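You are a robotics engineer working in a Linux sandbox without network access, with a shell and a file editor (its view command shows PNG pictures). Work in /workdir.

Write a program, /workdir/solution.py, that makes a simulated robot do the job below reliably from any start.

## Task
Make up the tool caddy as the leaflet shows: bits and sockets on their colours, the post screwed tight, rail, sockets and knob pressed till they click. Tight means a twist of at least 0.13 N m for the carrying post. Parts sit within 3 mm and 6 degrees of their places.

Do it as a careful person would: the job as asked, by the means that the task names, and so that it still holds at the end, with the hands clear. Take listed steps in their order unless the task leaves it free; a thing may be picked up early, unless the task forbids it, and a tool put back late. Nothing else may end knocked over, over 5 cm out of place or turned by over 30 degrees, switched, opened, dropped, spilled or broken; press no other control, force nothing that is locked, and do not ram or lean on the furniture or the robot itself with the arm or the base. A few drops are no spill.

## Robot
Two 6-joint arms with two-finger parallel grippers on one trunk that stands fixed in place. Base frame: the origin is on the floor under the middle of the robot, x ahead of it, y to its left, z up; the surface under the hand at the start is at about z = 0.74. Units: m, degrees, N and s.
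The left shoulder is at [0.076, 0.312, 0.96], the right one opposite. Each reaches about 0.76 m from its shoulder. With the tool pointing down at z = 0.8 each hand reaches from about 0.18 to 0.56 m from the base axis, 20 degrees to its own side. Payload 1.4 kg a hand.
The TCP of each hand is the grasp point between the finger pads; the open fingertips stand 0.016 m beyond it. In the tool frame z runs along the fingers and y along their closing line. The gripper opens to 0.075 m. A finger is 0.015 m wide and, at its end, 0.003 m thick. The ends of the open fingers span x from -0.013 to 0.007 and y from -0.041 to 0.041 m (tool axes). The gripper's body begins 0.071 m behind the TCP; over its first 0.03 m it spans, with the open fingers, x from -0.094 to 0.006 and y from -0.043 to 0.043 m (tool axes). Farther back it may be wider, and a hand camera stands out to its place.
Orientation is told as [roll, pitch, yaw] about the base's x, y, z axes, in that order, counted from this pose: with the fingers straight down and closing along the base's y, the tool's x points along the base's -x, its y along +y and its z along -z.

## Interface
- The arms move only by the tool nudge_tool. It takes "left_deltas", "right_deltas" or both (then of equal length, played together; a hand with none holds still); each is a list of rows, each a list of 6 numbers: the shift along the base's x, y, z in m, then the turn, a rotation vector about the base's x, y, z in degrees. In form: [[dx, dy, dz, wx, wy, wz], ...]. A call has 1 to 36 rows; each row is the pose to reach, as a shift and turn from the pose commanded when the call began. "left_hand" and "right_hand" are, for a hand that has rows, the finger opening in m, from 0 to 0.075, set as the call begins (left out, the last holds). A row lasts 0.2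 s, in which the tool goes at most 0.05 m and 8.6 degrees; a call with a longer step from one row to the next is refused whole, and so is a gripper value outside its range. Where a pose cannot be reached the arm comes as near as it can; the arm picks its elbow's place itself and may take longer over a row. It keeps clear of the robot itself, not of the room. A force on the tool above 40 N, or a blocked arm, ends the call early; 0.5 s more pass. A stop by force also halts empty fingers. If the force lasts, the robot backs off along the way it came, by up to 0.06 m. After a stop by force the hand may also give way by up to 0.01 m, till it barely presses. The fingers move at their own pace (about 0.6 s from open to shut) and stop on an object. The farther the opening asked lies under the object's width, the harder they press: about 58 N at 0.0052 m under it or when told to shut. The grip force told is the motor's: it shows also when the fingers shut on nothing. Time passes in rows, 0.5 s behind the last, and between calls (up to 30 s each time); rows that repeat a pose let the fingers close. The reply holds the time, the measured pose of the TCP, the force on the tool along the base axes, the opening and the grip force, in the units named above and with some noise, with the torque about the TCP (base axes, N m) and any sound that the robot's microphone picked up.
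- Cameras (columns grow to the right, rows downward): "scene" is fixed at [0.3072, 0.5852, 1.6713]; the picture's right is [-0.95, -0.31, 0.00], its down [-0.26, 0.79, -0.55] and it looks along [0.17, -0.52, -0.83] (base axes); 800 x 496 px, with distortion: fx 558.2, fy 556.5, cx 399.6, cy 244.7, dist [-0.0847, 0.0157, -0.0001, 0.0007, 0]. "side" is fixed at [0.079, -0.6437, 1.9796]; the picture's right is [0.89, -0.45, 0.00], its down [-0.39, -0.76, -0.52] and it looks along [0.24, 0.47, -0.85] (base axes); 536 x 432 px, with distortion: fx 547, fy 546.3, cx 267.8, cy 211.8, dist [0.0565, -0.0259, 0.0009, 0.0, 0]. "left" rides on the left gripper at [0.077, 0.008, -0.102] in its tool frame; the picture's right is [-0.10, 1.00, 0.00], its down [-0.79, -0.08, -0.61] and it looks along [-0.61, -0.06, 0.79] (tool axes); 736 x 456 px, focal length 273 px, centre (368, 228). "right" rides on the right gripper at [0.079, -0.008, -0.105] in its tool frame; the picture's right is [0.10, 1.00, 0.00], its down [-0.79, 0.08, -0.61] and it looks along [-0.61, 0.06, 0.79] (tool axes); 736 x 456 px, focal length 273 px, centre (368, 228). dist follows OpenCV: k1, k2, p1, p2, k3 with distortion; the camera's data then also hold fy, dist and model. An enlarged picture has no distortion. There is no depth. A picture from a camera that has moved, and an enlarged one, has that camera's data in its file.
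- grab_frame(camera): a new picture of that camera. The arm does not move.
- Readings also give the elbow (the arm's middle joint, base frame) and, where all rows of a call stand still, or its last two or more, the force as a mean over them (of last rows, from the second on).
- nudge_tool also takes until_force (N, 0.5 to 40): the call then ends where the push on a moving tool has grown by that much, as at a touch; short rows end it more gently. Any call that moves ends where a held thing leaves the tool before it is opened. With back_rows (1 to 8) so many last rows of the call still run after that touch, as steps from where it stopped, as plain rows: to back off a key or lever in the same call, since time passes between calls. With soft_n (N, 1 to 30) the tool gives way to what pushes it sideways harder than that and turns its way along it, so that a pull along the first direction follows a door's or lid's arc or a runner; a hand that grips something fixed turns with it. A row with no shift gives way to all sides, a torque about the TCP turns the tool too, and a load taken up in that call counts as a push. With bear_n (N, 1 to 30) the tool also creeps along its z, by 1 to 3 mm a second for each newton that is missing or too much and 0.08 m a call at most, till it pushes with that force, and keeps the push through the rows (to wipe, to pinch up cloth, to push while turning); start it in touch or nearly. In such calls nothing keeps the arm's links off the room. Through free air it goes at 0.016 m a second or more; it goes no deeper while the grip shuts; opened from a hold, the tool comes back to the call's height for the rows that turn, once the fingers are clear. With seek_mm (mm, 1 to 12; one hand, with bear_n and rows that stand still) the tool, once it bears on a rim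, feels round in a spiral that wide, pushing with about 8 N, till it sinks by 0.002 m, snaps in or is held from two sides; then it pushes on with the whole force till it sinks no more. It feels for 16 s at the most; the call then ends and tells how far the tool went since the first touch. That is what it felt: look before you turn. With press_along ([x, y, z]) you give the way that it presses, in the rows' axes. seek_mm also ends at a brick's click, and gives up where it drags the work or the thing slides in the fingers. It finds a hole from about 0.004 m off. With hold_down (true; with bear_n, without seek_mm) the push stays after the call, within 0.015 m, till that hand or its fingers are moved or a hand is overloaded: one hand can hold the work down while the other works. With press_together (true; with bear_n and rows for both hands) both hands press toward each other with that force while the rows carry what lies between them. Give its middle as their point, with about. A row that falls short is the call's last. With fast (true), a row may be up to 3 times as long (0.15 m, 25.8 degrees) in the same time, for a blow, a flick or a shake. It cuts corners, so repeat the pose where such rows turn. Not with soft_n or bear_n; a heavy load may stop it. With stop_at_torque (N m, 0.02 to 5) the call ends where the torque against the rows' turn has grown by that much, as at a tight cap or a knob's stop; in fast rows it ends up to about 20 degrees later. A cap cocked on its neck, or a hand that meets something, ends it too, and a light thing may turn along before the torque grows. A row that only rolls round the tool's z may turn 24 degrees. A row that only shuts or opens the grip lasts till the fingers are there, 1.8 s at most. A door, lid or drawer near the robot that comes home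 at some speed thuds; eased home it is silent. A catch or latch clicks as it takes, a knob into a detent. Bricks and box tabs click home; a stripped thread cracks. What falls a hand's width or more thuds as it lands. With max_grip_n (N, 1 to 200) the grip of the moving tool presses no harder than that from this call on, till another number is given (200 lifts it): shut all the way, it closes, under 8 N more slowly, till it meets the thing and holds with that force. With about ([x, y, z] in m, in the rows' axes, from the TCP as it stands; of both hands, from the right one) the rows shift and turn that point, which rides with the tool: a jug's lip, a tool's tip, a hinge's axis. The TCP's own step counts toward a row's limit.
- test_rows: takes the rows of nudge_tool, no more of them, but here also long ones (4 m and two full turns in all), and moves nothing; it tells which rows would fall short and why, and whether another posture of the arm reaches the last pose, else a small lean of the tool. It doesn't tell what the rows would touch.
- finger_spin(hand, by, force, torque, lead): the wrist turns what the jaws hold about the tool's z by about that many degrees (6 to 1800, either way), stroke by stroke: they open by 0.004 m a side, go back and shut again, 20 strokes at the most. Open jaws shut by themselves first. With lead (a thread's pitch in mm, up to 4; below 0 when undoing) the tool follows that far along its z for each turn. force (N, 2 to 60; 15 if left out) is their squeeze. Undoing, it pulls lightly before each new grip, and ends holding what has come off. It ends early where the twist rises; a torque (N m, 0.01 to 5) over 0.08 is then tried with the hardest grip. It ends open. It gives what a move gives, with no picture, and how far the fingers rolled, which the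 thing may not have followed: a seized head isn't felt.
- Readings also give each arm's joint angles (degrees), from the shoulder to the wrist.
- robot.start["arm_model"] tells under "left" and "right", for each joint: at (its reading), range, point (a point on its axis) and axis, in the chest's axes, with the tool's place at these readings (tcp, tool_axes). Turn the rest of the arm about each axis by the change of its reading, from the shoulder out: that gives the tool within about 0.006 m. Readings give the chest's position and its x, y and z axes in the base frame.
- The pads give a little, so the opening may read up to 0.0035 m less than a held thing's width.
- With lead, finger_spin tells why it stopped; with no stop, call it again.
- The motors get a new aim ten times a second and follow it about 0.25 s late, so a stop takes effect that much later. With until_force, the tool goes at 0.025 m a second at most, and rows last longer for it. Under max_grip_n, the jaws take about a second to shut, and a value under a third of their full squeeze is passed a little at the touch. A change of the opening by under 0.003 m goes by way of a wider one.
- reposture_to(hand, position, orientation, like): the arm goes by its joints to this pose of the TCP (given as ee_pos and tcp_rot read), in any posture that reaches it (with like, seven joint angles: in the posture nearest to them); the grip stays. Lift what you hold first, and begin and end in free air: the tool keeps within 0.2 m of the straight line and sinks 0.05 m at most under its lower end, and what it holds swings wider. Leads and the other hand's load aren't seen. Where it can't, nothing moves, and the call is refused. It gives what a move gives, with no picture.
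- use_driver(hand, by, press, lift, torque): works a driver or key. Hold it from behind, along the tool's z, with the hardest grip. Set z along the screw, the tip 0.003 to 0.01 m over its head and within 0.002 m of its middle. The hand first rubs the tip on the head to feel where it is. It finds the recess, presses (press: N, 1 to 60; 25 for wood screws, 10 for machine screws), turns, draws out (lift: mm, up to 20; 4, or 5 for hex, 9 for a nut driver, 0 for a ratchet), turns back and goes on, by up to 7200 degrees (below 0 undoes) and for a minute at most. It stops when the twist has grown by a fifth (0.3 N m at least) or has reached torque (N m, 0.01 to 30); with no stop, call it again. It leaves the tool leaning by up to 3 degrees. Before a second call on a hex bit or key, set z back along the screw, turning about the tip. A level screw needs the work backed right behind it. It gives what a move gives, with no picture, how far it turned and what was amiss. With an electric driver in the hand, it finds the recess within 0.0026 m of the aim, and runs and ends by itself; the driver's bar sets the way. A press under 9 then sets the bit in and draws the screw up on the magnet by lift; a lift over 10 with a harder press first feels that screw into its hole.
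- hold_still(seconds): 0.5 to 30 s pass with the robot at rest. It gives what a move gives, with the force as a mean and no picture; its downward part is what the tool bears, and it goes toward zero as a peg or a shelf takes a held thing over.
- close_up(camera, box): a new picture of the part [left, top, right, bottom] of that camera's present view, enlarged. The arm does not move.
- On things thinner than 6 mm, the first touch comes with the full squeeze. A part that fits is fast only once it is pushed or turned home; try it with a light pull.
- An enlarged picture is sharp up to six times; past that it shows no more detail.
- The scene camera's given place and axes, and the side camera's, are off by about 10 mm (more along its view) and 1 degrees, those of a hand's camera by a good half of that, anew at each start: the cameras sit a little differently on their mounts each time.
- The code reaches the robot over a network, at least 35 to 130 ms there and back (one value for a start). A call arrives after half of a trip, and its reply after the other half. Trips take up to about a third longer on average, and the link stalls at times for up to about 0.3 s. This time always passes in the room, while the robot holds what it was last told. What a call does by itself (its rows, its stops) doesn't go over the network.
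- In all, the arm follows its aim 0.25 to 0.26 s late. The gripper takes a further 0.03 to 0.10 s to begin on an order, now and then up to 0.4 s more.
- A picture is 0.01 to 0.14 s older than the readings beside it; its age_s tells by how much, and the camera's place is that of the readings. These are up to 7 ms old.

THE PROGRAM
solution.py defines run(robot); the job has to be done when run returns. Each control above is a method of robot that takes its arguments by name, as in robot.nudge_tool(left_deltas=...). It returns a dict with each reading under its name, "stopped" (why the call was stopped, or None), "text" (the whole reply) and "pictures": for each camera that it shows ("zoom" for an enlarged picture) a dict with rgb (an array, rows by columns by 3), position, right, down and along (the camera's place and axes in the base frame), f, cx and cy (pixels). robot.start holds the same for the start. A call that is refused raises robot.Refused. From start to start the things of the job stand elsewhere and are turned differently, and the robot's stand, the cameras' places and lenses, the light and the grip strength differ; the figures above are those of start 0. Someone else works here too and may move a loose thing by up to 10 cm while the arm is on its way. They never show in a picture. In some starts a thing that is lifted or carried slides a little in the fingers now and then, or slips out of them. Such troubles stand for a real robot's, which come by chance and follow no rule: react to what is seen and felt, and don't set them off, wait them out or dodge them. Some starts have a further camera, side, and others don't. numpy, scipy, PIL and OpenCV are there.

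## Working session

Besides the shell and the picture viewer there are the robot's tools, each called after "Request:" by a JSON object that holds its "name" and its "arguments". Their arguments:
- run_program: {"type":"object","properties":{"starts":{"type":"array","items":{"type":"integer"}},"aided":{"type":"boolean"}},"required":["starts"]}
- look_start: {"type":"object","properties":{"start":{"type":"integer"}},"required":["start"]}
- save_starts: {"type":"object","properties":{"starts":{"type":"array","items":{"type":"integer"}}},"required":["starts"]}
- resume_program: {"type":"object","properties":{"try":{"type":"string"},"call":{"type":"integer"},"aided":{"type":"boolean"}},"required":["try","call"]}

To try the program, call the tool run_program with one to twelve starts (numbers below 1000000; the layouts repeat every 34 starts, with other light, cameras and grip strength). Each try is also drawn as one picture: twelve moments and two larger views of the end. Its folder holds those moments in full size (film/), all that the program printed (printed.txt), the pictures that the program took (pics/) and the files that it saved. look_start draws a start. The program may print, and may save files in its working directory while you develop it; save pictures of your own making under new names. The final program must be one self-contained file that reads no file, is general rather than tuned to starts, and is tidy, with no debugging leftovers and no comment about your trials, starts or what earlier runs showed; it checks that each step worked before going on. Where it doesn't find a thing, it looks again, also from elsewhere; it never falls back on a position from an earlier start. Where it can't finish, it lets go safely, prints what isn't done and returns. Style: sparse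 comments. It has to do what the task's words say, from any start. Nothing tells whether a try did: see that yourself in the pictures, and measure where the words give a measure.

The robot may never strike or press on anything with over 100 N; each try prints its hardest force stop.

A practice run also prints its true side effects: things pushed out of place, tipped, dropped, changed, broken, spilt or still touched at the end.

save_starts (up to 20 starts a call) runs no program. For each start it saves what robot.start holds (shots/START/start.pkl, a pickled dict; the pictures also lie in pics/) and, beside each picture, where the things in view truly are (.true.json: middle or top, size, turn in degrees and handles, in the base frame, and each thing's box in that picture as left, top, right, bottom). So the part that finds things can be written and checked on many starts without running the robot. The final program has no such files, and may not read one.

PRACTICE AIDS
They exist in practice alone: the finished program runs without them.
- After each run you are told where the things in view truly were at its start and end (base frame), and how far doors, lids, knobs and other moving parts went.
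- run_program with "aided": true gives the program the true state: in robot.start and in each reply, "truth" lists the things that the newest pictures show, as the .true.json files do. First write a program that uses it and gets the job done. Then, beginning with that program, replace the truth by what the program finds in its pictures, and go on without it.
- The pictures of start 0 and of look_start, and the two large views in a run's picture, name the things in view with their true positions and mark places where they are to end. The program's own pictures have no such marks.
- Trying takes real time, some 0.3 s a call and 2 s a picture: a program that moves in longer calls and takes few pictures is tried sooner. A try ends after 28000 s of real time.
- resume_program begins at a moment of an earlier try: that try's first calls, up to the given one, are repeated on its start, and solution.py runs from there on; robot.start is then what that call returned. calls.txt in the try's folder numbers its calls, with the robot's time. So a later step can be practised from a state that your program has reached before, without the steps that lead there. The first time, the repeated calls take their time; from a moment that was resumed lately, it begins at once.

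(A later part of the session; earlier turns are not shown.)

```bash
cd /workdir && cat src/parts.py src/vision.py
```

```text
import numpy as np
from shapes import *

DECK = 16.0
SOCKET_R = dict(zip(COLOURS, (8.5, 9.0, 9.6, 10.9, 12.0, 13.0)))
SOCKET_X = dict(zip(COLOURS, np.arange(-2.5, 3) * 36.4))
BIT_X = dict(zip(COLOURS, np.arange(-3.5, 4) * 22.0))
RAIL_Y, HOLDER_Y, POST_Y, DRIVER_Y, LEVEL_X = -14.0, -62.0, 28.0, 70.0, -72.0
PIN_X = (-72.8, 36.4)


def pocket(x, y, half_x, half_y, gap):
    walls = []
    for s in (-1, 1):
        walls.append(box(*sorted((x + s * half_x, x + s * (half_x + 2.5))), y - half_y, y + half_y, DECK, DECK + 7, 'teal', 0))
        for t in (-1, 1):
            walls.append(box(*sorted((x + s * gap, x + s * (half_x + 2.5))), *sorted((y + t * half_y, y + t * (half_y + 2.5))),
                             DECK, DECK + 7, 'teal', 0))
    return walls


def base_solids():
    solids = [box(-125, 125, -98, 98, 0, DECK, 'teal', 0.3, 1.3)]
    solids += [disc(x, -87, DECK + 0.1, 5.5, colour) for colour, x in BIT_X.items()]
    solids += [box(-104, 104, y - 0.6, y + 0.6, DECK, DECK + 0.1, 'white') for y in (RAIL_Y - 13, RAIL_Y + 13)]
    solids += [box(x - 0.6, x + 0.6, RAIL_Y - 11, RAIL_Y + 11, DECK, DECK + 0.1, 'white') for x in (-106, 106)]
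    solids += pocket(0, HOLDER_Y, 96, 13, 20) + pocket(LEVEL_X, POST_Y, 38.3, 8.8, 14)
    solids += [lathe([(DECK, r), (DECK + h, r)], 'steel', x, y, 0, 8) for x, y, r, h in
               ((0, POST_Y, 4, 12), (PIN_X[0], RAIL_Y, 3, 8), (PIN_X[1], RAIL_Y, 3, 8))]
    for s in (-1, 1):
        solids.append(box(*sorted((s * 104.5, s * 107.5)), DRIVER_Y - 12, DRIVER_Y + 12, DECK, DECK + 17, 'teal', 0))
        solids += [box(x - 5, x + 5, *sorted((DRIVER_Y + s * w, DRIVER_Y + s * (w + 2.5))), DECK, DECK + h, 'teal', 0)
                   for x, w, h in ((-83, 19, 12.5), (-13, 19, 12.5), (35, 5.5, 17))]
    return solids


def rail_solids():
    solids = [box(-105, 105, -12, 12, 0, 10, 'black', 0.7, 0.5)]
    solids += [lathe([(10, 4.4), (17.9, 4.4), (19, 3.3)], colour, x, sides=16) for colour, x in SOCKET_X.items()]
    return solids


def holder_solids():
    solids = [box(-95, 95, -12, 12, 0, 20, 'grey', 0.5, 0.4)]
    for colour, x in BIT_X.items():
        solids += [disc(x, 0, 20.1, 7.75, colour), disc(x, 0, 20.2, 5, 'mixed', 0)]
    return solids


def level_solids():
    return [box(-37.5, 37.5, -8, 8, 0, 22, 'amber', 1, 0.9), box(-15, 15, -5.5, 5.5, 22, 22.1, 'mixed', 0),
            box(-13.5, 13.5, -4.3, 4.3, 22, 22.2, 'lime', 0.5), box(-15, 15, -8.1, 8.1, 6, 16, 'mixed', 0),
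            box(-12, 12, -8.2, 8.2, 8, 14, 'lime', 0)]


def driver_solids():
    squash = 27 / 35
    return [lying([(-102.5, 4), (-100, 10), (-95, 14), (-88, 16)], 'mint', 13.5, squash),
            lying([(-88, 16), (-78, 17.2), (-60, 17.5), (-45, 17), (-30, 14.5)], 'mixed', 13.5, squash),
            lying([(-30, 14.5), (-20, 13.8), (-6, 14.6)], 'black', 13.5, squash),
            lying([(-6, 15), (0, 15)], 'mint', 13.5, squash),
            lying([(0, 3.2), (62, 3.2)], 'steel', 13.5), lying([(62, 5), (102.5, 5)], 'steel', 13.5)]


def post_solids():
    return [lathe([(0, 11), (13, 11), (18, 9)], 'steel', trust=0.6), lathe([(18, 9), (60, 9)], 'steel'),
            lathe([(60, 9), (62, 11.3), (89, 11.3), (90, 10.3)], 'steel'), lathe([(90, 4.5), (99, 4.5), (100, 3.5)], 'steel')]


def knob_solids():
    return [lathe([(0, 12), (10, 12)], 'brick', trust=0.6),
            lathe([(10, 17.5), (11.5, 19), (20.3, 19), (22, 17.75), (25.5, 10)], 'brick', sides=32)]


def socket_solids(colour):
    r = SOCKET_R[colour]
    return [lathe([(0, r), (6, r)], 'steel', trust=0.4), lathe([(6, r + 0.1), (20, r + 0.1)], colour),
            lathe([(20, r), (27, r), (28, r - 0.8)], 'steel', trust=0.7)]


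def bit_solids(colour):
    return [lathe([(0, 3.4), (18, 3.4)], 'steel', trust=0.5, sides=12),
            lathe([(18, 4), (19, 4.65), (35, 4.65), (36, 4)], colour, sides=16),
            lathe([(36, 3), (41, 3), (50, 1.5)], 'steel', trust=0, sides=8)]


def block_solids():
    return [box(-70.5, 70.5, -37.5, 37.5, 0, 13, 'wood', 1, 0.5)]


def tray_solids():
    solids = [box(-126, 126, -116, 116, 0, 4, 'tray', 0)]
    for s in (-1, 1):
        solids += [box(*sorted((s * 123, s * 128.5)), -114, 114, 0, 13, 'tray'), box(-124, 124, *sorted((s * 112.5, s * 118)), 0, 13, 'tray')]
    return solids


def finger_solids(side):
    sections = [(16, -5, 3), (0, -20, 5), (-14, -35, 7.5), (-50, -88, 22), (-60, -90, 22)]
    return [([(x, side * y, z) for z, back, thick in pair for x in (back, 5) for y in (0, thick)], 'dark', 0)
            for pair in zip(sections, sections[1:])]


def palm_solids():
    return [box(-94, 6, -45, 45, -101, -60, 'dark', 0), box(-85, 0, -40, 40, -250, -101, 'dark', 0)]


def camera_solids():
    return [box(68, 102, -24, 24, -128, -95, 'dark', 0, 5), box(0, 70, -14, 14, -128, -104, 'dark', 0)]


def across(xs, y, zs, width, heading=0):
    """Grips as (x, y, z, heading, width), from both ends."""
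    return [(x, y, z, heading + flip, width) for x in xs for z in zs for flip in (0, 180)]


def around(zs, width):
    return [(0, 0, z, 0, width) for z in zs]


BASE_GRIPS = (across((-60, -35, 35, 60), HOLDER_Y, [33.7], 31) + across((LEVEL_X - 25, LEVEL_X + 25), POST_Y, [33.7], 22.6)
              + across([35], DRIVER_Y, [35], 16) + across([-13], DRIVER_Y, [35], 43) + across((-106, 106), DRIVER_Y, [35], 3, 90))


def leaflet_solids():
    return [([(x, y, z) for x in (k * 10, 250 - k * 10) for y in (-215, 215) for z in (k * 21.5, k * 21.5 + 32)], 'mixed', 0)
            for k in range(12)]
import cv2
import numpy as np
from kin import *
from shapes import *
from parts import *
from arm import *


def shade(rgb):
    """Colour as two chroma axes and a weakly weighted brightness."""
    rgb = np.asarray(rgb, np.float32) + 6
    total = np.linalg.norm(rgb, axis=-1)
    r, g, b = np.moveaxis(rgb, -1, 0) / total
    return np.stack([(2 * r - g - b) * 0.41, (g - b) * 0.71, 0.22 * np.log(total)], -1)


SHADES = shade([paint[0] for paint in PAINT.values()])
RANGES = np.array([paint[1] for paint in PAINT.values()], np.float32)
FINGERS, PALM = [Shape(finger_solids(side)) for side in (1, -1)], Shape(palm_solids())


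def likeness(rgb, colour):
    """How well each pixel of an array of rows passes for a paint, from 0 to 1."""
    h, s, v = np.moveaxis(cv2.cvtColor(rgb.astype(np.float32), cv2.COLOR_RGB2HSV), -1, 0)
    h0, h1, s0, s1, v0, v1 = RANGES[colour].T
    off_hue = abs((h - (h0 + h1) / 2 + 180) % 360 - 180) - (h1 - h0) / 2
    miss = (off_hue / (1.5 + 0.1 * (h1 - h0)), np.maximum(s0 - s, s - s1) / 0.05, np.maximum(v0 - v, v - v1) / 12)
    return np.exp(-0.5 * sum(np.maximum(m, 0) ** 2 for m in miss))


def hand_bodies(tool, opening):
    return [(finger, tool @ frame(None, (0, side * opening / 2, 0))) for finger, side in zip(FINGERS, (1, -1))] + [(PALM, tool)]


class View:
    """A hand camera's picture with the posture it was taken in."""

    def __init__(self, picture, arm):
        self.image = cv2.GaussianBlur(np.asarray(picture['rgb'], np.uint8), (0, 0), 0.7)
        self.f, self.centre = picture['f'], np.array([picture['cx'], picture['cy']])
        self.size = np.array(self.image.shape[1::-1])
        self.arm, self.opening = arm, arm.opening
        self.q = solve(arm.hand, camera_pose(picture) @ inv(arm.mount))[0]
        self.place()
        self.clear = np.ones(self.image.shape[:2], np.uint8)
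        for shape, pose in self.own:
            for points in shape.solids:
                points = put(inv(self.pose) @ pose, points)
                if points[:, 2].min() > 0.005:
                    cv2.fillConvexPoly(self.clear, cv2.convexHull(self.project(put(self.pose, points)).astype(np.int32)), 0)
        self.clear = cv2.erode(self.clear, np.ones((9, 9), np.uint8))
        self.blobs = {}

    def place(self):
        self.pose, self.tool = self.arm.camera(self.q), self.arm.true(self.q)
        self.own = hand_bodies(self.tool, self.opening)

    @property
    def eye(self):
        return self.pose[:3, 3]

    def project(self, points):
        p = put(inv(self.pose), points)
        return p[..., :2] / np.maximum(p[..., 2:], 1e-3) * self.f + self.centre

    def rays(self, uv):
        d = np.concatenate([(uv - self.centre) / self.f, np.ones(uv.shape[:-1] + (1,))], -1)
        return d / np.linalg.norm(d, axis=-1, keepdims=True) @ self.pose[:3, :3].T

    def ground(self, uv, z):
        d = self.rays(np.asarray(uv, float))
        return self.eye + d * ((z - self.eye[2]) / np.minimum(d[..., 2], -1e-3))[..., None]

    def shows(self, uv, margin=3):
        return ((uv > margin) & (uv < self.size - margin)).all(-1)

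    def sample(self, uv, image=None):
        grid = np.clip(uv - 0.5, -9, 2000).astype(np.float32)
        parts = [cv2.remap(self.image if image is None else image, part[..., 0], part[..., 1], cv2.INTER_LINEAR,
                           borderMode=cv2.BORDER_REPLICATE) for part in np.array_split(grid, len(grid) // 30000 + 1)]
        return np.concatenate(parts).astype(np.float32)

    def sees(self, uv):
        return self.shows(uv) & (self.sample(uv, self.clear) > 0)

    def spots(self, colour):
        """The middles of the patches of one paint."""
        if colour not in self.blobs:
            mask = (likeness(self.image[::2, ::2], colour) > 0.6) & (self.clear[::2, ::2] > 0)
            _, _, stats, middles = cv2.connectedComponentsWithStats(mask.astype(np.uint8))
            order = 1 + np.argsort(-stats[1:, 4])[:12]
            self.blobs[colour] = 2 * middles[order[stats[order, 4] >= 4]] + 0.5
        return self.blobs[colour]

    def cast(self, bodies, rays):
        depth, colour = np.full(len(rays), np.inf), np.full(len(rays), -1)
        for shape, pose in bodies:
            d, c = shape.cast(put(inv(pose), self.eye), rays @ pose[:3, :3])
            colour = np.where(d < depth, c, colour)
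            depth = np.minimum(d, depth)
        return depth, colour


def outline(view, shape, pose, others, count):
    """Points on the edges of a body that the view should show, with the colours on their two sides."""
    front = shape.planes[:, :3] @ put(inv(pose), view.eye) + shape.planes[:, 3] > 0
    a, b = front[shape.faces[:, 0]], front[shape.faces[:, 1]]
    edges = np.flatnonzero(((a != b) | (a & b & shape.sharp)) & (shape.trust[shape.owner] > 0))
    ends = shape.ends[edges]
    length = np.cumsum(np.linalg.norm(ends[:, 1] - ends[:, 0], axis=1))
    at = (np.arange(6 * count) + 0.5) / (6 * count) * length[-1]
    k = np.searchsorted(length, at)
    way = ends[k, 1] - ends[k, 0]
    way /= np.linalg.norm(way, axis=1)[:, None]
    local = ends[k, 1] - way * (length[k] - at)[:, None]
    points = put(pose, local)
    uv = view.project(points)
    tangent = view.project(put(pose, local + 1e-4 * way)) - uv
    reach = np.linalg.norm(points - view.eye, axis=1)
    scale = view.f / np.maximum(put(inv(view.pose), points)[:, 2], 0.02)
    stretch = np.linalg.norm(tangent, axis=1) + 1e-9
    keep = np.flatnonzero(view.shows(uv, 4) & (stretch > 0.3e-4 * scale))
    keep = keep[np.linspace(0, len(keep) - 1, min(len(keep), 2 * count)).astype(int)]
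    normal = (tangent[:, ::-1] * [1, -1] / stretch[:, None])[keep]
    local, uv, reach, scale, edge = local[keep], uv[keep], reach[keep], scale[keep], edges[k[keep]]
    step = normal * (0.45 * MM * scale)[:, None]
    rays = view.rays(np.concatenate([uv, uv - step, uv + step]))
    depth, colour = (v.reshape(3, -1) for v in view.cast([(shape, pose)], rays))
    hidden = view.cast(list(others) + view.own, rays)[0].reshape(3, -1)
    crease = (a & b)[edge] & (colour[1] == STEEL)
    border = (colour[1] != colour[2]) & ((colour[1:] != MIXED).all(0) | (colour[1:] < 0).any(0))
    seen = (depth[0] > reach - 2.5 * MM) & (hidden.min(0) > reach - 1.5 * MM) & (border | crease)
    trust = shape.trust[shape.owner[edge]] * np.where(colour[1] == colour[2], 0.5, 1)
    return local[seen], uv[seen], normal[seen], scale[seen], colour[1:, seen].T, trust[seen]


def edge_peaks(view, uv, normal, reach, sides):
    """The five likeliest edges across each outline point: offsets in pixels and merits."""
    n = int(np.clip(reach.max(), 4, 60))
    step = np.maximum(reach / n, 0.7)[:, None]
    s = np.arange(-n - 3, n + 4) * step
    line = uv[:, None] + s[..., None] * normal[:, None]
    side = normal[:, None, ::-1] * [1.5, -1.5]
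    rgb = (view.sample(line) + view.sample(line + side) + view.sample(line - side)) / 3
    change = rgb[:, 2:] - rgb[:, :-2]
    chroma = change - change.mean(-1, keepdims=True)
    slope = np.sqrt((change ** 2).mean(-1) + 3 * (chroma ** 2).mean(-1))
    before, here, after = slope[:, 1:-3], slope[:, 2:-2], slope[:, 3:-1]
    tone = shade(rgb)
    agree = np.zeros(here.shape)
    for k, sign in ((0, 1), (1, -1)):
        known = (sides[:, k] >= 0) & (sides[:, k] < STEEL)
        miss = np.linalg.norm(tone - SHADES[sides[:, k]][:, None], axis=-1)
        agree += known[:, None] * sign * (miss[:, 6:] - miss[:, :-6])
    contrast = here / (rgb[:, 3:-3].mean(-1) + 40)
    merit = (here >= before) & (here > after) & (abs(s[:, 3:-3]) <= np.maximum(reach, 3)[:, None])
    merit = merit * contrast ** 2 / (contrast ** 2 + 0.07 ** 2) * (0.6 + 0.4 * np.tanh(agree / 0.1) - 0.15 * (agree < -0.03))
    offset = s[:, 3:-3] + step * 0.5 * (before - after) / np.minimum(before - 2 * here + after, -1e-6)
    best = np.argsort(-merit, axis=1)[:, :5]
    return np.take_along_axis(offset, best, 1), np.take_along_axis(merit, best, 1)


def measure(views, shape, pose, pivot, spread, others, count):
    """Edge evidence from all views, linear in a shift and turn of the body about its pivot."""
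    found = []
    for view in views:
        local, uv, normal, scale, sides, trust = outline(view, shape, pose, others, count)
        if len(uv) < 4:
            continue
        moved = put(pose @ pivot @ NUDGES @ inv(pivot), local)
        J = ((view.project(moved) - uv) * normal).sum(-1).T / 1e-5
        slop = (0.22 if len(views) == 1 else 0.6) * MM * scale
        reach = 2.5 * np.linalg.norm(J * spread, axis=1) + 2 * slop + 1
        offset, merit = edge_peaks(view, uv, normal, reach, sides)
        found.append((J, offset, merit, trust, np.hypot(slop, 0.5 if len(views) == 1 else 0.9)))
    return [np.concatenate(part) for part in zip(*found)]


NUDGES = np.array([twist(v) for v in np.eye(6) * 1e-5])
DRAWS = np.random.default_rng(0).normal(size=(24, 6))
DRAWS[0] = 0


def settle_pose(evidence, spread, drift, starts, doubt, share):
    """From several starts, the shift that puts most outline points on edges; also its weight and support."""
    J, offset, merit, trust, noise = evidence
    steps, swing = DRAWS[:starts] * doubt, np.linalg.norm(J * doubt, axis=1)
    products = (J[:, :, None] * J[:, None]).reshape(len(J), 36)
    for heat in (0.7, 0.5, 0.35, 0.25, 0.16, 0.1, 0.05, 0, 0):
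        width = np.hypot(noise, heat * swing)
        miss = offset.T[:, None] - steps @ J.T
        appeal = merit.T[:, None] / (1 + (miss / width) ** 2) ** 2
        total = appeal.sum(0)
        w = total / (total + 0.3) * trust / width ** 2 * share
        weight = (w @ products).reshape(-1, 6, 6)
        pull = (w * (appeal * miss).sum(0) / (total + 1e-9)) @ J - (drift + steps) / spread ** 2
        steps = steps + np.linalg.solve(weight + np.diag(spread ** -2.0), pull[..., None])[..., 0]
    near = np.minimum(merit.T[:, None] / 0.4, 1) / (1 + ((offset.T[:, None] - steps @ J.T) / (1.8 * noise)) ** 4)
    support = near.max(0) @ trust / trust.sum()
    best = (support - 0.004 * (((drift + steps) / spread) ** 2).sum(1)).argmax()
    return steps[best], weight[best], support[best]


class Fit:
    def __init__(self, pose, support=0.0, count=0, weight=np.zeros((6, 6))):
        self.pose, self.support, self.count, self.weight = pose, support, count, weight


def fit(views, shape, pose, spread, others=(), pivot=None, count=140):
    """Fit a body's pose to the edges in the views; spread is the doubt in mm and degrees along its own axes."""
    spread = np.maximum(spread, 0.01) * np.array([MM] * 3 + [np.pi / 180] * 3)
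    pivot = frame(None, shape.middle if pivot is None else pivot)
    drift = np.zeros(6)
    for part, starts, points in ((1.0, 24, count * 2 // 3), (0.4, 12, count * 2 // 3), (0.08, 1, count)):
        evidence = measure(views, shape, pose, pivot, spread * part, others, points)
        if not evidence or len(evidence[0]) < 12:
            return Fit(pose)
        share = min(1.0, 80 * len(views) / len(evidence[0]))
        step, weight, support = settle_pose(evidence, spread, drift, starts, spread * part, share)
        drift += step
        pose = pose @ pivot @ twist(step) @ inv(pivot)
    return Fit(pose, support, len(evidence[0]), weight)


def colour_score(views, shape, poses):
    """For each pose, how well the body's paints agree with the views."""
    points, normals, colours = shape.patches()
    world, facing = put(poses, points), normals @ np.swapaxes(poses[:, :3, :3], 1, 2)
    hits, seen = np.zeros((2,) + world.shape[:2], np.float32)
    for view in views:
        k = np.flatnonzero(view.shows(view.project(put(poses, shape.middle[None])[:, 0]), -300 * shape.radius / 0.1))
        if len(k):
            uv, to_eye = view.project(world[k]), view.eye - world[k]
            slant = (facing[k] * to_eye).sum(-1) / np.linalg.norm(to_eye, axis=-1)
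            weight = view.sees(uv) * np.clip(2.5 * slant - 0.4, 0, 1)
            hits[k] += weight * likeness(view.sample(uv), colours)
            seen[k] += weight
    groups = (colours[:, None] == np.unique(colours)).astype(np.float32)
    hits, seen = hits @ groups, seen @ groups
    return np.exp(np.log((hits + 0.3) / (seen + 1) + 0.05).mean(1)) - 0.05


def edge_score(views, profile, poses):
    """For each pose of a turned body, how well its flanks lie on edges."""
    heights, radii = np.array(profile).T * MM
    hits, seen = np.zeros((2, len(poses)), np.float32)
    for view in views:
        k = np.flatnonzero(view.shows(view.project(poses[:, :3, 3] + poses[:, :3, 2] * heights.mean()), -10))
        if not len(k):
            continue
        tone = np.log(view.image.astype(np.float32) + 25)
        gx, gy = (cv2.Sobel(tone, cv2.CV_32F, *d) / 8 for d in ((1, 0), (0, 1)))
        field = np.dstack([(gx * gx - gy * gy).sum(-1), 2 * (gx * gy).sum(-1)])
        field = cv2.GaussianBlur(field / (np.linalg.norm(field, axis=-1, keepdims=True) + 6e-4), (0, 0), view.f / 220)
        axis, foot = poses[k, :3, 2], poses[k, :3, 3]
        across = np.cross(axis, view.eye - foot)
        slant = np.linalg.norm(across, axis=1)
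        across /= slant[:, None]
        worth = np.clip(4 * slant / np.linalg.norm(view.eye - foot, axis=1) - 1, 0, 1)[:, None]
        flanks = []
        for side in (1, -1):
            uv = view.project(foot[:, None] + axis[:, None] * heights[:, None] + side * across[:, None] * radii[:, None])
            angle = 2 * np.arctan2(*(uv[:, -1] - uv[:, 0]).T[::-1])[:, None]
            f, weight = view.sample(uv, field), view.sees(uv) * worth
            flanks.append((weight * np.clip(-f[..., 0] * np.cos(angle) - f[..., 1] * np.sin(angle), 0, 0.5)).sum(1))
            seen[k] += weight.sum(1)
        hits[k] += 4 * np.sqrt(flanks[0] * flanks[1])
    return hits / (seen + 1.5 * len(heights))
```

```bash
cd /workdir && cat src/calib.py src/world.py
```

```text
import numpy as np
from kin import *
from vision import *

SAG = np.r_[np.zeros(12), np.radians([0, 0.04, 0.01, 0.5, 1.2, 0]), np.zeros(6)]
DOUBT = np.r_[np.radians([1, 1, 1, 2.5, 2.5, 2.5]), 0.005, 0.005, 0.012, np.radians([0.5, 0.5, 0.5]),
              np.radians([0.01, 0.03, 0.03, 0.3, 0.6, 0.01]), 0.002, 0.002, 0.003, np.radians([0.2, 0.2, 0.2])]
DOTS = np.array([0, -0.087, DECK * MM])


def small(T):
    return np.concatenate([T[..., :3, 3], turn_of(T[..., :3, :3])], -1)


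def calibrate(arms, sightings, base):
    """Fit the arms' errors and the base's place to (view, fit of the base) pairs; gives the base's pose."""
    arms, pivot = list(arms), frame(None, DOTS)
    doubt, mean = np.r_[np.tile(DOUBT, len(arms)), 0.1, 0.1, 1], np.r_[np.tile(SAG, len(arms)), 0, 0, 0]
    x = np.r_[np.concatenate([arm.errors for arm in arms]), 0, 0, 0]
    for _ in range(8):
        weight, pull = np.diag(doubt ** -2.0), (mean - x) / doubt ** 2
        for i, arm in enumerate(arms):
            own = [(view, seen) for view, seen in sightings if view.arm is arm]
            if not own:
                continue
            q, seen_at = np.array([view.q for view, _ in own]), np.array([seen.pose for _, seen in own]) @ pivot

            def miss(y):
                return small(inv(seen_at) @ inv(arm.camera(q, y[:24])) @ base @ flat(y[24], y[25], 0, y[26]) @ pivot)

            index = np.r_[24 * i + np.arange(24), len(x) - 3 + np.arange(3)]
            r = miss(x[index])
            J = np.stack([miss(x[index] + step) - r for step in np.eye(27) * 1e-6], -1) / 1e-6
            scatter = np.linalg.inv(np.array([seen.weight for _, seen in own]) / 6 + np.eye(6))
            trust = np.linalg.inv(scatter + J[..., :6] @ np.swapaxes(J[..., :6], 1, 2) * np.radians(0.06) ** 2)
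            surprise = np.einsum('ni,nij,nj->n', r, trust, r)
            trust /= 1 + surprise[:, None, None] / max(12, np.median(surprise))
            weight[np.ix_(index, index)] += np.einsum('nia,nij,njb->ab', J, trust, J)
            pull[index] -= np.einsum('nia,nij,nj->a', J, trust, r)
        x += np.linalg.solve(weight, pull)
    for i, arm in enumerate(arms):
        arm.errors = x[24 * i:24 * i + 24]
    return base @ flat(x[-3], x[-2], 0, x[-1])


def guess_base(view, base):
    """The base's pose as this one view has it, and how well its colours agree."""
    turns = rot(2, np.radians(np.arange(0, 360, 3)))
    poses = [frame(turns, view.ground(uv, TABLE + DOTS[2] + dz)) @ frame(None, -DOTS - (BIT_X[NAMES[key]] * MM, 0, 0))
             for key in base.keys for uv in view.spots(key)[:4] for dz in (-0.02, -0.007, 0.007, 0.02)]
    if not poses:
        return 0, None
    poses = np.concatenate(poses)
    merit = colour_score([view], base.shape, poses)
    return merit.max(), poses[merit.argmax()]


def sight_base(view, base, pose, spread):
    found = fit([view], base.shape, pose, spread, pivot=DOTS)
    found.pose = inv(view.pose) @ found.pose
    return [(view, found)] if found.support > 0.7 and found.count > 120 else []


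def telling_postures(arm, base, count):
    """Postures that show the base well and together tell most about the arm's errors."""
    rng, n = np.random.default_rng(0), 30000
    poses = frame(aim(rng.uniform(-3.1, 3.1, n), rng.uniform(-0.4, 0.7, n), rng.uniform(-0.4, 0.4, n)),
                  np.c_[base[:2, 3] + rng.uniform(-0.25, 0.25, (n, 2)), rng.uniform(0.9, 0.96, n)])
    q, room = solve(arm.hand, poses)
    q = q[(room > 0.12) & (poses[:, 0, 3] < 0.6) & (poses[:, 0, 3] > 0.22)]
    cameras = arm.camera(q)
    marks = put(inv(cameras), put(base, np.array([(-80, -87, DECK), (80, -87, DECK), (-106, 0, DECK), (106, 0, DECK)]) * MM))
    u, v = np.moveaxis(marks[..., :2] / marks[..., 2:], -1, 0)
    reach = np.linalg.norm(marks, axis=2).mean(1)
    shown = ((marks[..., 2] > 0.05) & (v > -0.72) & (v < 0.3 * abs(u) - 0.2) & (abs(u) < 1.1)).all(1)
    k = np.flatnonzero(shown & (reach < 0.38) & (cameras[:, 2, 3] - TABLE > np.maximum(0.66 * reach, 0.21)))[:300]
    q, cameras, unit = q[k], cameras[k], np.repeat([0.0007, 0.002], 3)
    changes = [arm.camera(q, arm.errors + step) for step in np.diag(DOUBT) * 1e-3] + [twist(step) @ cameras for step in np.eye(6)[[0, 1, 5]] * 1e-3]
    J = np.stack([small(inv(cameras) @ moved) / unit * 1e3 for moved in changes], -1) if len(k) else np.zeros((0, 6, 27))
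    gain, known, chosen = np.swapaxes(J, 1, 2) @ J, np.eye(27), []
    for _ in range(min(count, len(k))):
        chosen.append(np.linalg.slogdet(known + gain)[1].argmax())
        known = known + gain[chosen[-1]]
    return sorted(q[chosen], key=lambda q: q[5] - q[0])
import cv2
import numpy as np
from scipy.optimize import linear_sum_assignment
from kin import *
from vision import *

DEBUG = 0
AREA = np.array([[0.1, -0.8], [1.0, 0.8]])
HOLES = np.array([(x, y, 0) for x in (-54, -18, 18, 54) for y in (-22.5, 22.5)]) * MM
POST_FLANK = [(z, 9) for z in (24, 32, 40, 48, 56)] + [(z, 11.3) for z in (66, 75, 84)]


class Thing:
    """Turns tells how many ways round it looks the same about its z; 0 for a turned body."""

    def __init__(self, name, solids, keys=(), turns=1, seat=None, grips=()):
        self.name, self.shape, self.keys, self.turns = name, Shape(solids), [NAMES.index(k) for k in keys], turns
        self.pose, self.seat, self.grips, self.fitted = None, seat, grips, False

    @property
    def middle(self):
        return put(self.pose, self.shape.middle)

    @property
    def upright(self):
        return self.pose[2, 2] > 0.94

    def rests(self, fallen):
        """The ways it can lie on a level floor."""
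        tilts = [0] + ([np.pi / 2, np.pi] if fallen else []) + ([-np.pi / 2] if fallen and self.turns else [])
        tilts += [np.radians(55), np.radians(125)] if fallen and self.name == 'knob' else []
        for tilt in tilts:
            R = rot(0, tilt)
            yaws = np.arange(0, 360 / max(self.turns, 1), 3 if self.turns else 12) if self.turns or 0 < tilt < 3 else [0]
            yield frame(rot(2, np.radians(yaws)) @ R, (0, 0, -(self.shape.ends @ R[2]).min()))


def in_range(points):
    x, y = points[..., 0], points[..., 1]
    return (x > 0.19) & (abs(y) < 0.72) & (np.hypot(x - 0.06, abs(y) - 0.3) < 0.8)


def cells(step):
    return np.stack(np.meshgrid(*(np.arange(a, b, step) for a, b in AREA.T), indexing='ij'), -1)


def mosaic(views, z, step):
    """The table as seen from straight above."""
    xy = cells(step)
    points, total, weight = np.dstack([xy, np.full(xy.shape[:2], z)]), 0, 1e-9
    for view in views:
        uv = view.project(points)
        w = (view.sees(uv) * ((view.eye[2] - z) / ((points - view.eye) ** 2).sum(-1)) ** 4)[..., None]
        total, weight = total + w * view.sample(uv), weight + w
    return total / weight


def oblong(tone, step, half, band, yaws, sides=4, zone=1):
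    """Where the tone best steps down across all the sides of an oblong: merit, x, y, yaw."""
    n = int((np.hypot(*half) + 1.5 * band) / step)
    u = np.stack(np.meshgrid(*[np.arange(-n, n + 1) * step] * 2, indexing='ij'), -1)
    best = (-1,)
    for yaw in np.radians(yaws):
        local, merit = u @ rot(2, yaw)[:2, :2], zone
        for axis, sign in ((0, -1), (1, -1), (1, 1), (0, 1))[:sides]:
            out = sign * local[..., axis] - half[axis]
            kernel = -np.sign(out) * (abs(out) < band) * (abs(local[..., 1 - axis]) < half[1 - axis])
            contrast = cv2.filter2D(tone.astype(np.float32), -1, (2 * kernel / abs(kernel).sum()).astype(np.float32))
            merit = merit * np.tanh(np.maximum(contrast, 0.01)) ** (1 / sides)
        at = np.unravel_index(merit.argmax(), merit.shape)
        best = max(best, (merit.max(), *(AREA[0] + step * np.array(at)), yaw))
    return best


def agreed(points, colour, views, most):
    """Those of the points, some way apart, at which most views show the paint."""
    hits, seen = np.zeros((2, len(points)))
    for view in views if len(points) else ():
        uv = view.project(points)[None]
        hits += view.sees(uv)[0] * likeness(view.sample(uv), colour)[0]
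        seen += view.sees(uv)[0]
    kept = []
    for point in points[np.argsort(-hits / (seen + 1.5))]:
        if len(kept) < most and all(np.linalg.norm(point - other) > 0.008 for other in kept):
            kept.append(point)
    return kept


class World:
    def __init__(self):
        def seat(x, y, z):
            return frame(None, np.array([x, y, DECK + z]) * MM)

        self.base = Thing('base', base_solids(), ('yellow', 'green'), grips=BASE_GRIPS)
        self.block, self.leaflet = Thing('block', block_solids(), turns=2), Thing('leaflet', leaflet_solids())
        self.trays = [Thing('tray', tray_solids()) for _ in range(2)]
        spots = ('yellow', 'orange', 'green')
        self.level = Thing('level', level_solids(), ('amber', 'lime'), 2, seat(LEVEL_X, POST_Y, 0), across((0, -20, 20), 0, (20, 25), 16))
        self.driver = Thing('driver', driver_solids(), ('mint',), 1, seat(0, DRIVER_Y, 0), across((-45, -58), 0, [21], 35))
        self.post = Thing('post', post_solids(), (), 0, seat(0, POST_Y, 0), around([80], 22.6))
        self.knob = Thing('knob', knob_solids(), ('brick',), 0, seat(0, POST_Y, 90), around([20], 38))
        self.rail = Thing('rail', rail_solids(), spots, 1, seat(0, RAIL_Y, 0), across((0, -30, 30, -60, 60), 0, [18.5], 24))
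        self.holder = Thing('holder', holder_solids(), spots, 1, seat(0, HOLDER_Y, 0), across((0, -30, 30, -60, 60), 0, (20, 25), 24))
        self.sockets = [Thing(c + ' socket', socket_solids(c), (c,), 0, seat(x, RAIL_Y, 10), around((21, 27), 2 * SOCKET_R[c]))
                        for c, x in SOCKET_X.items()]
        self.bits = [Thing(c + ' bit', bit_solids(c), (c,), 0, seat(x, HOLDER_Y, 3), around([36], 9.3)) for c, x in BIT_X.items()]
        self.parts = [self.level, self.driver, self.post, self.knob, self.rail, *self.sockets, self.holder, *self.bits]
        self.things = [self.base, self.block, self.leaflet, *self.trays, *self.parts]
        self.table = None

    def known(self, *without):
        return [t for t in self.things if t.pose is not None and t not in without]

    def bodies(self, *without):
        return [(t.shape, t.pose) for t in self.known(self.leaflet, *without)]

    def move_base(self, pose):
        for part in self.parts:
            if part.fitted:
                part.pose = pose @ inv(self.base.pose) @ part.pose
        self.base.pose = pose

    def floor(self, points):
        """The height of what a loose thing would lie on there."""
        z = np.full(len(points), TABLE)
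        for thing, top in ((self.trays[0], 4), (self.trays[1], 4), (self.block, 17), (self.base, DECK)):
            if thing.pose is not None:
                z[(abs(put(inv(thing.pose), points)[:, :2]) < thing.shape.hi[:2]).all(1)] = TABLE + top * MM
        return z

    def best_views(self, thing, pose, views, most=4):
        ranked, others = [], self.bodies(thing)
        points = put(pose, thing.shape.middle + 0.4 * (thing.shape.corners() - thing.shape.middle))
        for view in views:
            uv = view.project(points)
            seen, reach = view.sees(uv), np.linalg.norm(points - view.eye, axis=1)
            if seen.any():
                seen &= view.cast(others, view.rays(uv))[0] > reach
                ranked.append((seen.mean() ** 2 * view.f ** 0.5 / reach.mean(), view))
        return [view for merit, view in sorted(ranked, key=lambda r: -r[0])[:most] if merit > 0]

    def examine(self, thing, pose, views, doubt=4.0, tilt=1.0):
        """Fit a thing near a pose; gives how sure the fit is, and the pose."""
        views = self.best_views(thing, pose, views)
        standing = pose[2, 2] > 0.94
        spread = [doubt, doubt, 1.5 * tilt] if standing else [doubt] * 3
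        spread += [tilt, tilt, 0.8 * doubt] if thing.turns else [0.3 * tilt, 0.3 * tilt, 0] if standing else [2 * doubt] * 2 + [0]
        found = fit(views, thing.shape, pose, spread, self.bodies(thing), count=140 if thing.turns else 70)
        paint = colour_score(views, thing.shape, found.pose[None])[0] if views else 0
        if DEBUG > 1: print('     ',thing.name,found.pose[:3,3].round(3),len(views),'%.2f %.2f'%(found.support,paint))
        return found.support ** 2 * paint ** 0.5, found.pose

    def guesses(self, thing, views, fallen):
        """Poses that would put one of the thing's paints on a patch of that paint."""
        points, _, colours = thing.shape.patches()
        poses = [np.zeros((0, 4, 4))]
        for rest in thing.rests(fallen):
            for key in thing.keys:
                own = points[colours == key]
                spot = put(rest, (own[own[:, 0] < -0.08] if thing is self.driver else own).mean(0)[None])[:, 0]
                found = [np.zeros((0, 3))]
                for view in views:
                    uv = view.spots(key)
                    found.append(view.ground(uv, self.floor(view.ground(uv, TABLE + 0.01 + spot[0, 2])) + spot[0, 2]))
                found = np.concatenate(found)
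                found = found[in_range(found)]
                for shape, pose in self.bodies(thing, self.base, *self.trays):
                    found = found[shape.distance(put(inv(pose), found)) > 0.002]
                found = agreed(found, key, views, 8 if len(rest) > 1 else 60)
                poses += [frame(None, place - spot) @ rest for place in found]
        return np.concatenate(poses)

    def post_guesses(self, fallen):
        poses = []
        for rest in list(self.post.rests(fallen))[:2]:
            xy = cells(0.003 if len(rest) == 1 else 0.006).reshape(-1, 2)
            xy = xy[in_range(xy)]
            if fallen:
                xy = xy[np.linalg.norm(xy - self.post.pose[:2, 3], axis=1) < 0.18]
            places = np.c_[xy, self.floor(np.c_[xy, xy[:, 0] * 0 + TABLE])]
            poses.append((frame(None, places)[:, None] @ rest).reshape(-1, 4, 4))
        return np.concatenate(poses)

    def find(self, thing, views, fallen=False):
        """Look for a thing all over the table; gives how sure the best find is, and its pose."""
        if thing is self.post:
            poses = self.post_guesses(fallen)
            merit = edge_score(views, POST_FLANK, poses)
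        else:
            poses = self.guesses(thing, views, fallen)
            merit = colour_score(views, thing.shape, poses) if len(poses) else np.zeros(0)
        best = (0, None)
        marks = put(poses, np.array([thing.shape.middle, thing.shape.middle + [0, 0, 0.02]] + [[0.02, 0, 0]] * (thing.turns > 0)))
        top = merit.max(initial=0)
        for _ in range(4):
            if merit.max(initial=0) <= max(0.5 * top, 0.05):
                break
            k = merit.argmax()
            sure, pose = self.examine(thing, poses[k], views)
            if not self.overlaps(thing, pose):
                best = max(best, (sure * (merit[k] / top) ** 0.3, pose), key=lambda b: b[0])
            merit[np.linalg.norm(marks - marks[k], axis=-1).max(1) < 0.012] = 0
        return best

    def overlaps(self, thing, pose):
        points = put(pose, thing.shape.patches()[0])
        return any((shape.distance(put(inv(at), points)) < -0.0025).mean() > 0.1 for shape, at in self.bodies(thing))

    def map_table(self, views):
        """The bare wood, the trays, the bit block and the leaflet."""
        step = 0.004
        picture = mosaic(views, TABLE + 0.008, step)
        warmth = 5 * (picture[..., 0] - picture[..., 2]) / (picture.sum(-1) + 1)
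        places = np.dstack([cells(step), np.full(warmth.shape, TABLE)]).reshape(-1, 3)
        self.table = warmth > 0.3

        def cold():
            taken = (self.floor(places).reshape(warmth.shape) > TABLE) | (picture.sum(-1) < 5)
            return -np.where(taken, np.median(warmth[self.table]), warmth)

        for tray in self.trays:
            merit, x, y, yaw = oblong(cold(), step, (0.128, 0.118), 0.014, range(-12, 13, 4))
            if DEBUG: print('tray', merit)
            if merit > 0.15:
                tray.pose = fit(views, tray.shape, flat(x, y, TABLE, yaw), [4, 4, 0, 0, 0, 1.5], count=60).pose
        merit, x, y, yaw = oblong(cold(), step, (0.03, 0.22), 0.035, range(-20, 21, 4), 3, (abs(cells(step) - (0.8, 0)) < (0.22, 0.36)).all(-1))
        if DEBUG: print('leaflet', merit)
        self.leaflet.pose = flat(x, y, TABLE, yaw) @ frame(None, (-0.03, 0, 0)) if merit > 0.12 else None
        in_tray = abs(self.floor(places) - TABLE - 0.004).reshape(warmth.shape) < MM
        merit, x, y, yaw = oblong(warmth * in_tray, step, (0.07, 0.037), 0.01, range(0, 180, 6))
        if DEBUG: print('block', merit)
        if merit > 0.2:
            self.block.pose = self.examine(self.block, flat(x, y, TABLE + 0.004, yaw), views, tilt=0.1)[1]

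    def find_bits(self, views):
        """Tell which bit stands in which hole of the block."""
        poses = flat(*self.block.pose[:2, 3], TABLE + 0.004, yaw_of(self.block.pose)) @ frame(None, HOLES)
        views = self.best_views(self.block, self.block.pose, views, 6)
        merit = np.array([colour_score(views, bit.shape, poses) for bit in self.bits])
        for i, k in zip(*linear_sum_assignment(-np.log(merit + 0.05))):
            if merit[i, k] > 0.1:
                self.bits[i].pose = poses[k]
        return merit
```

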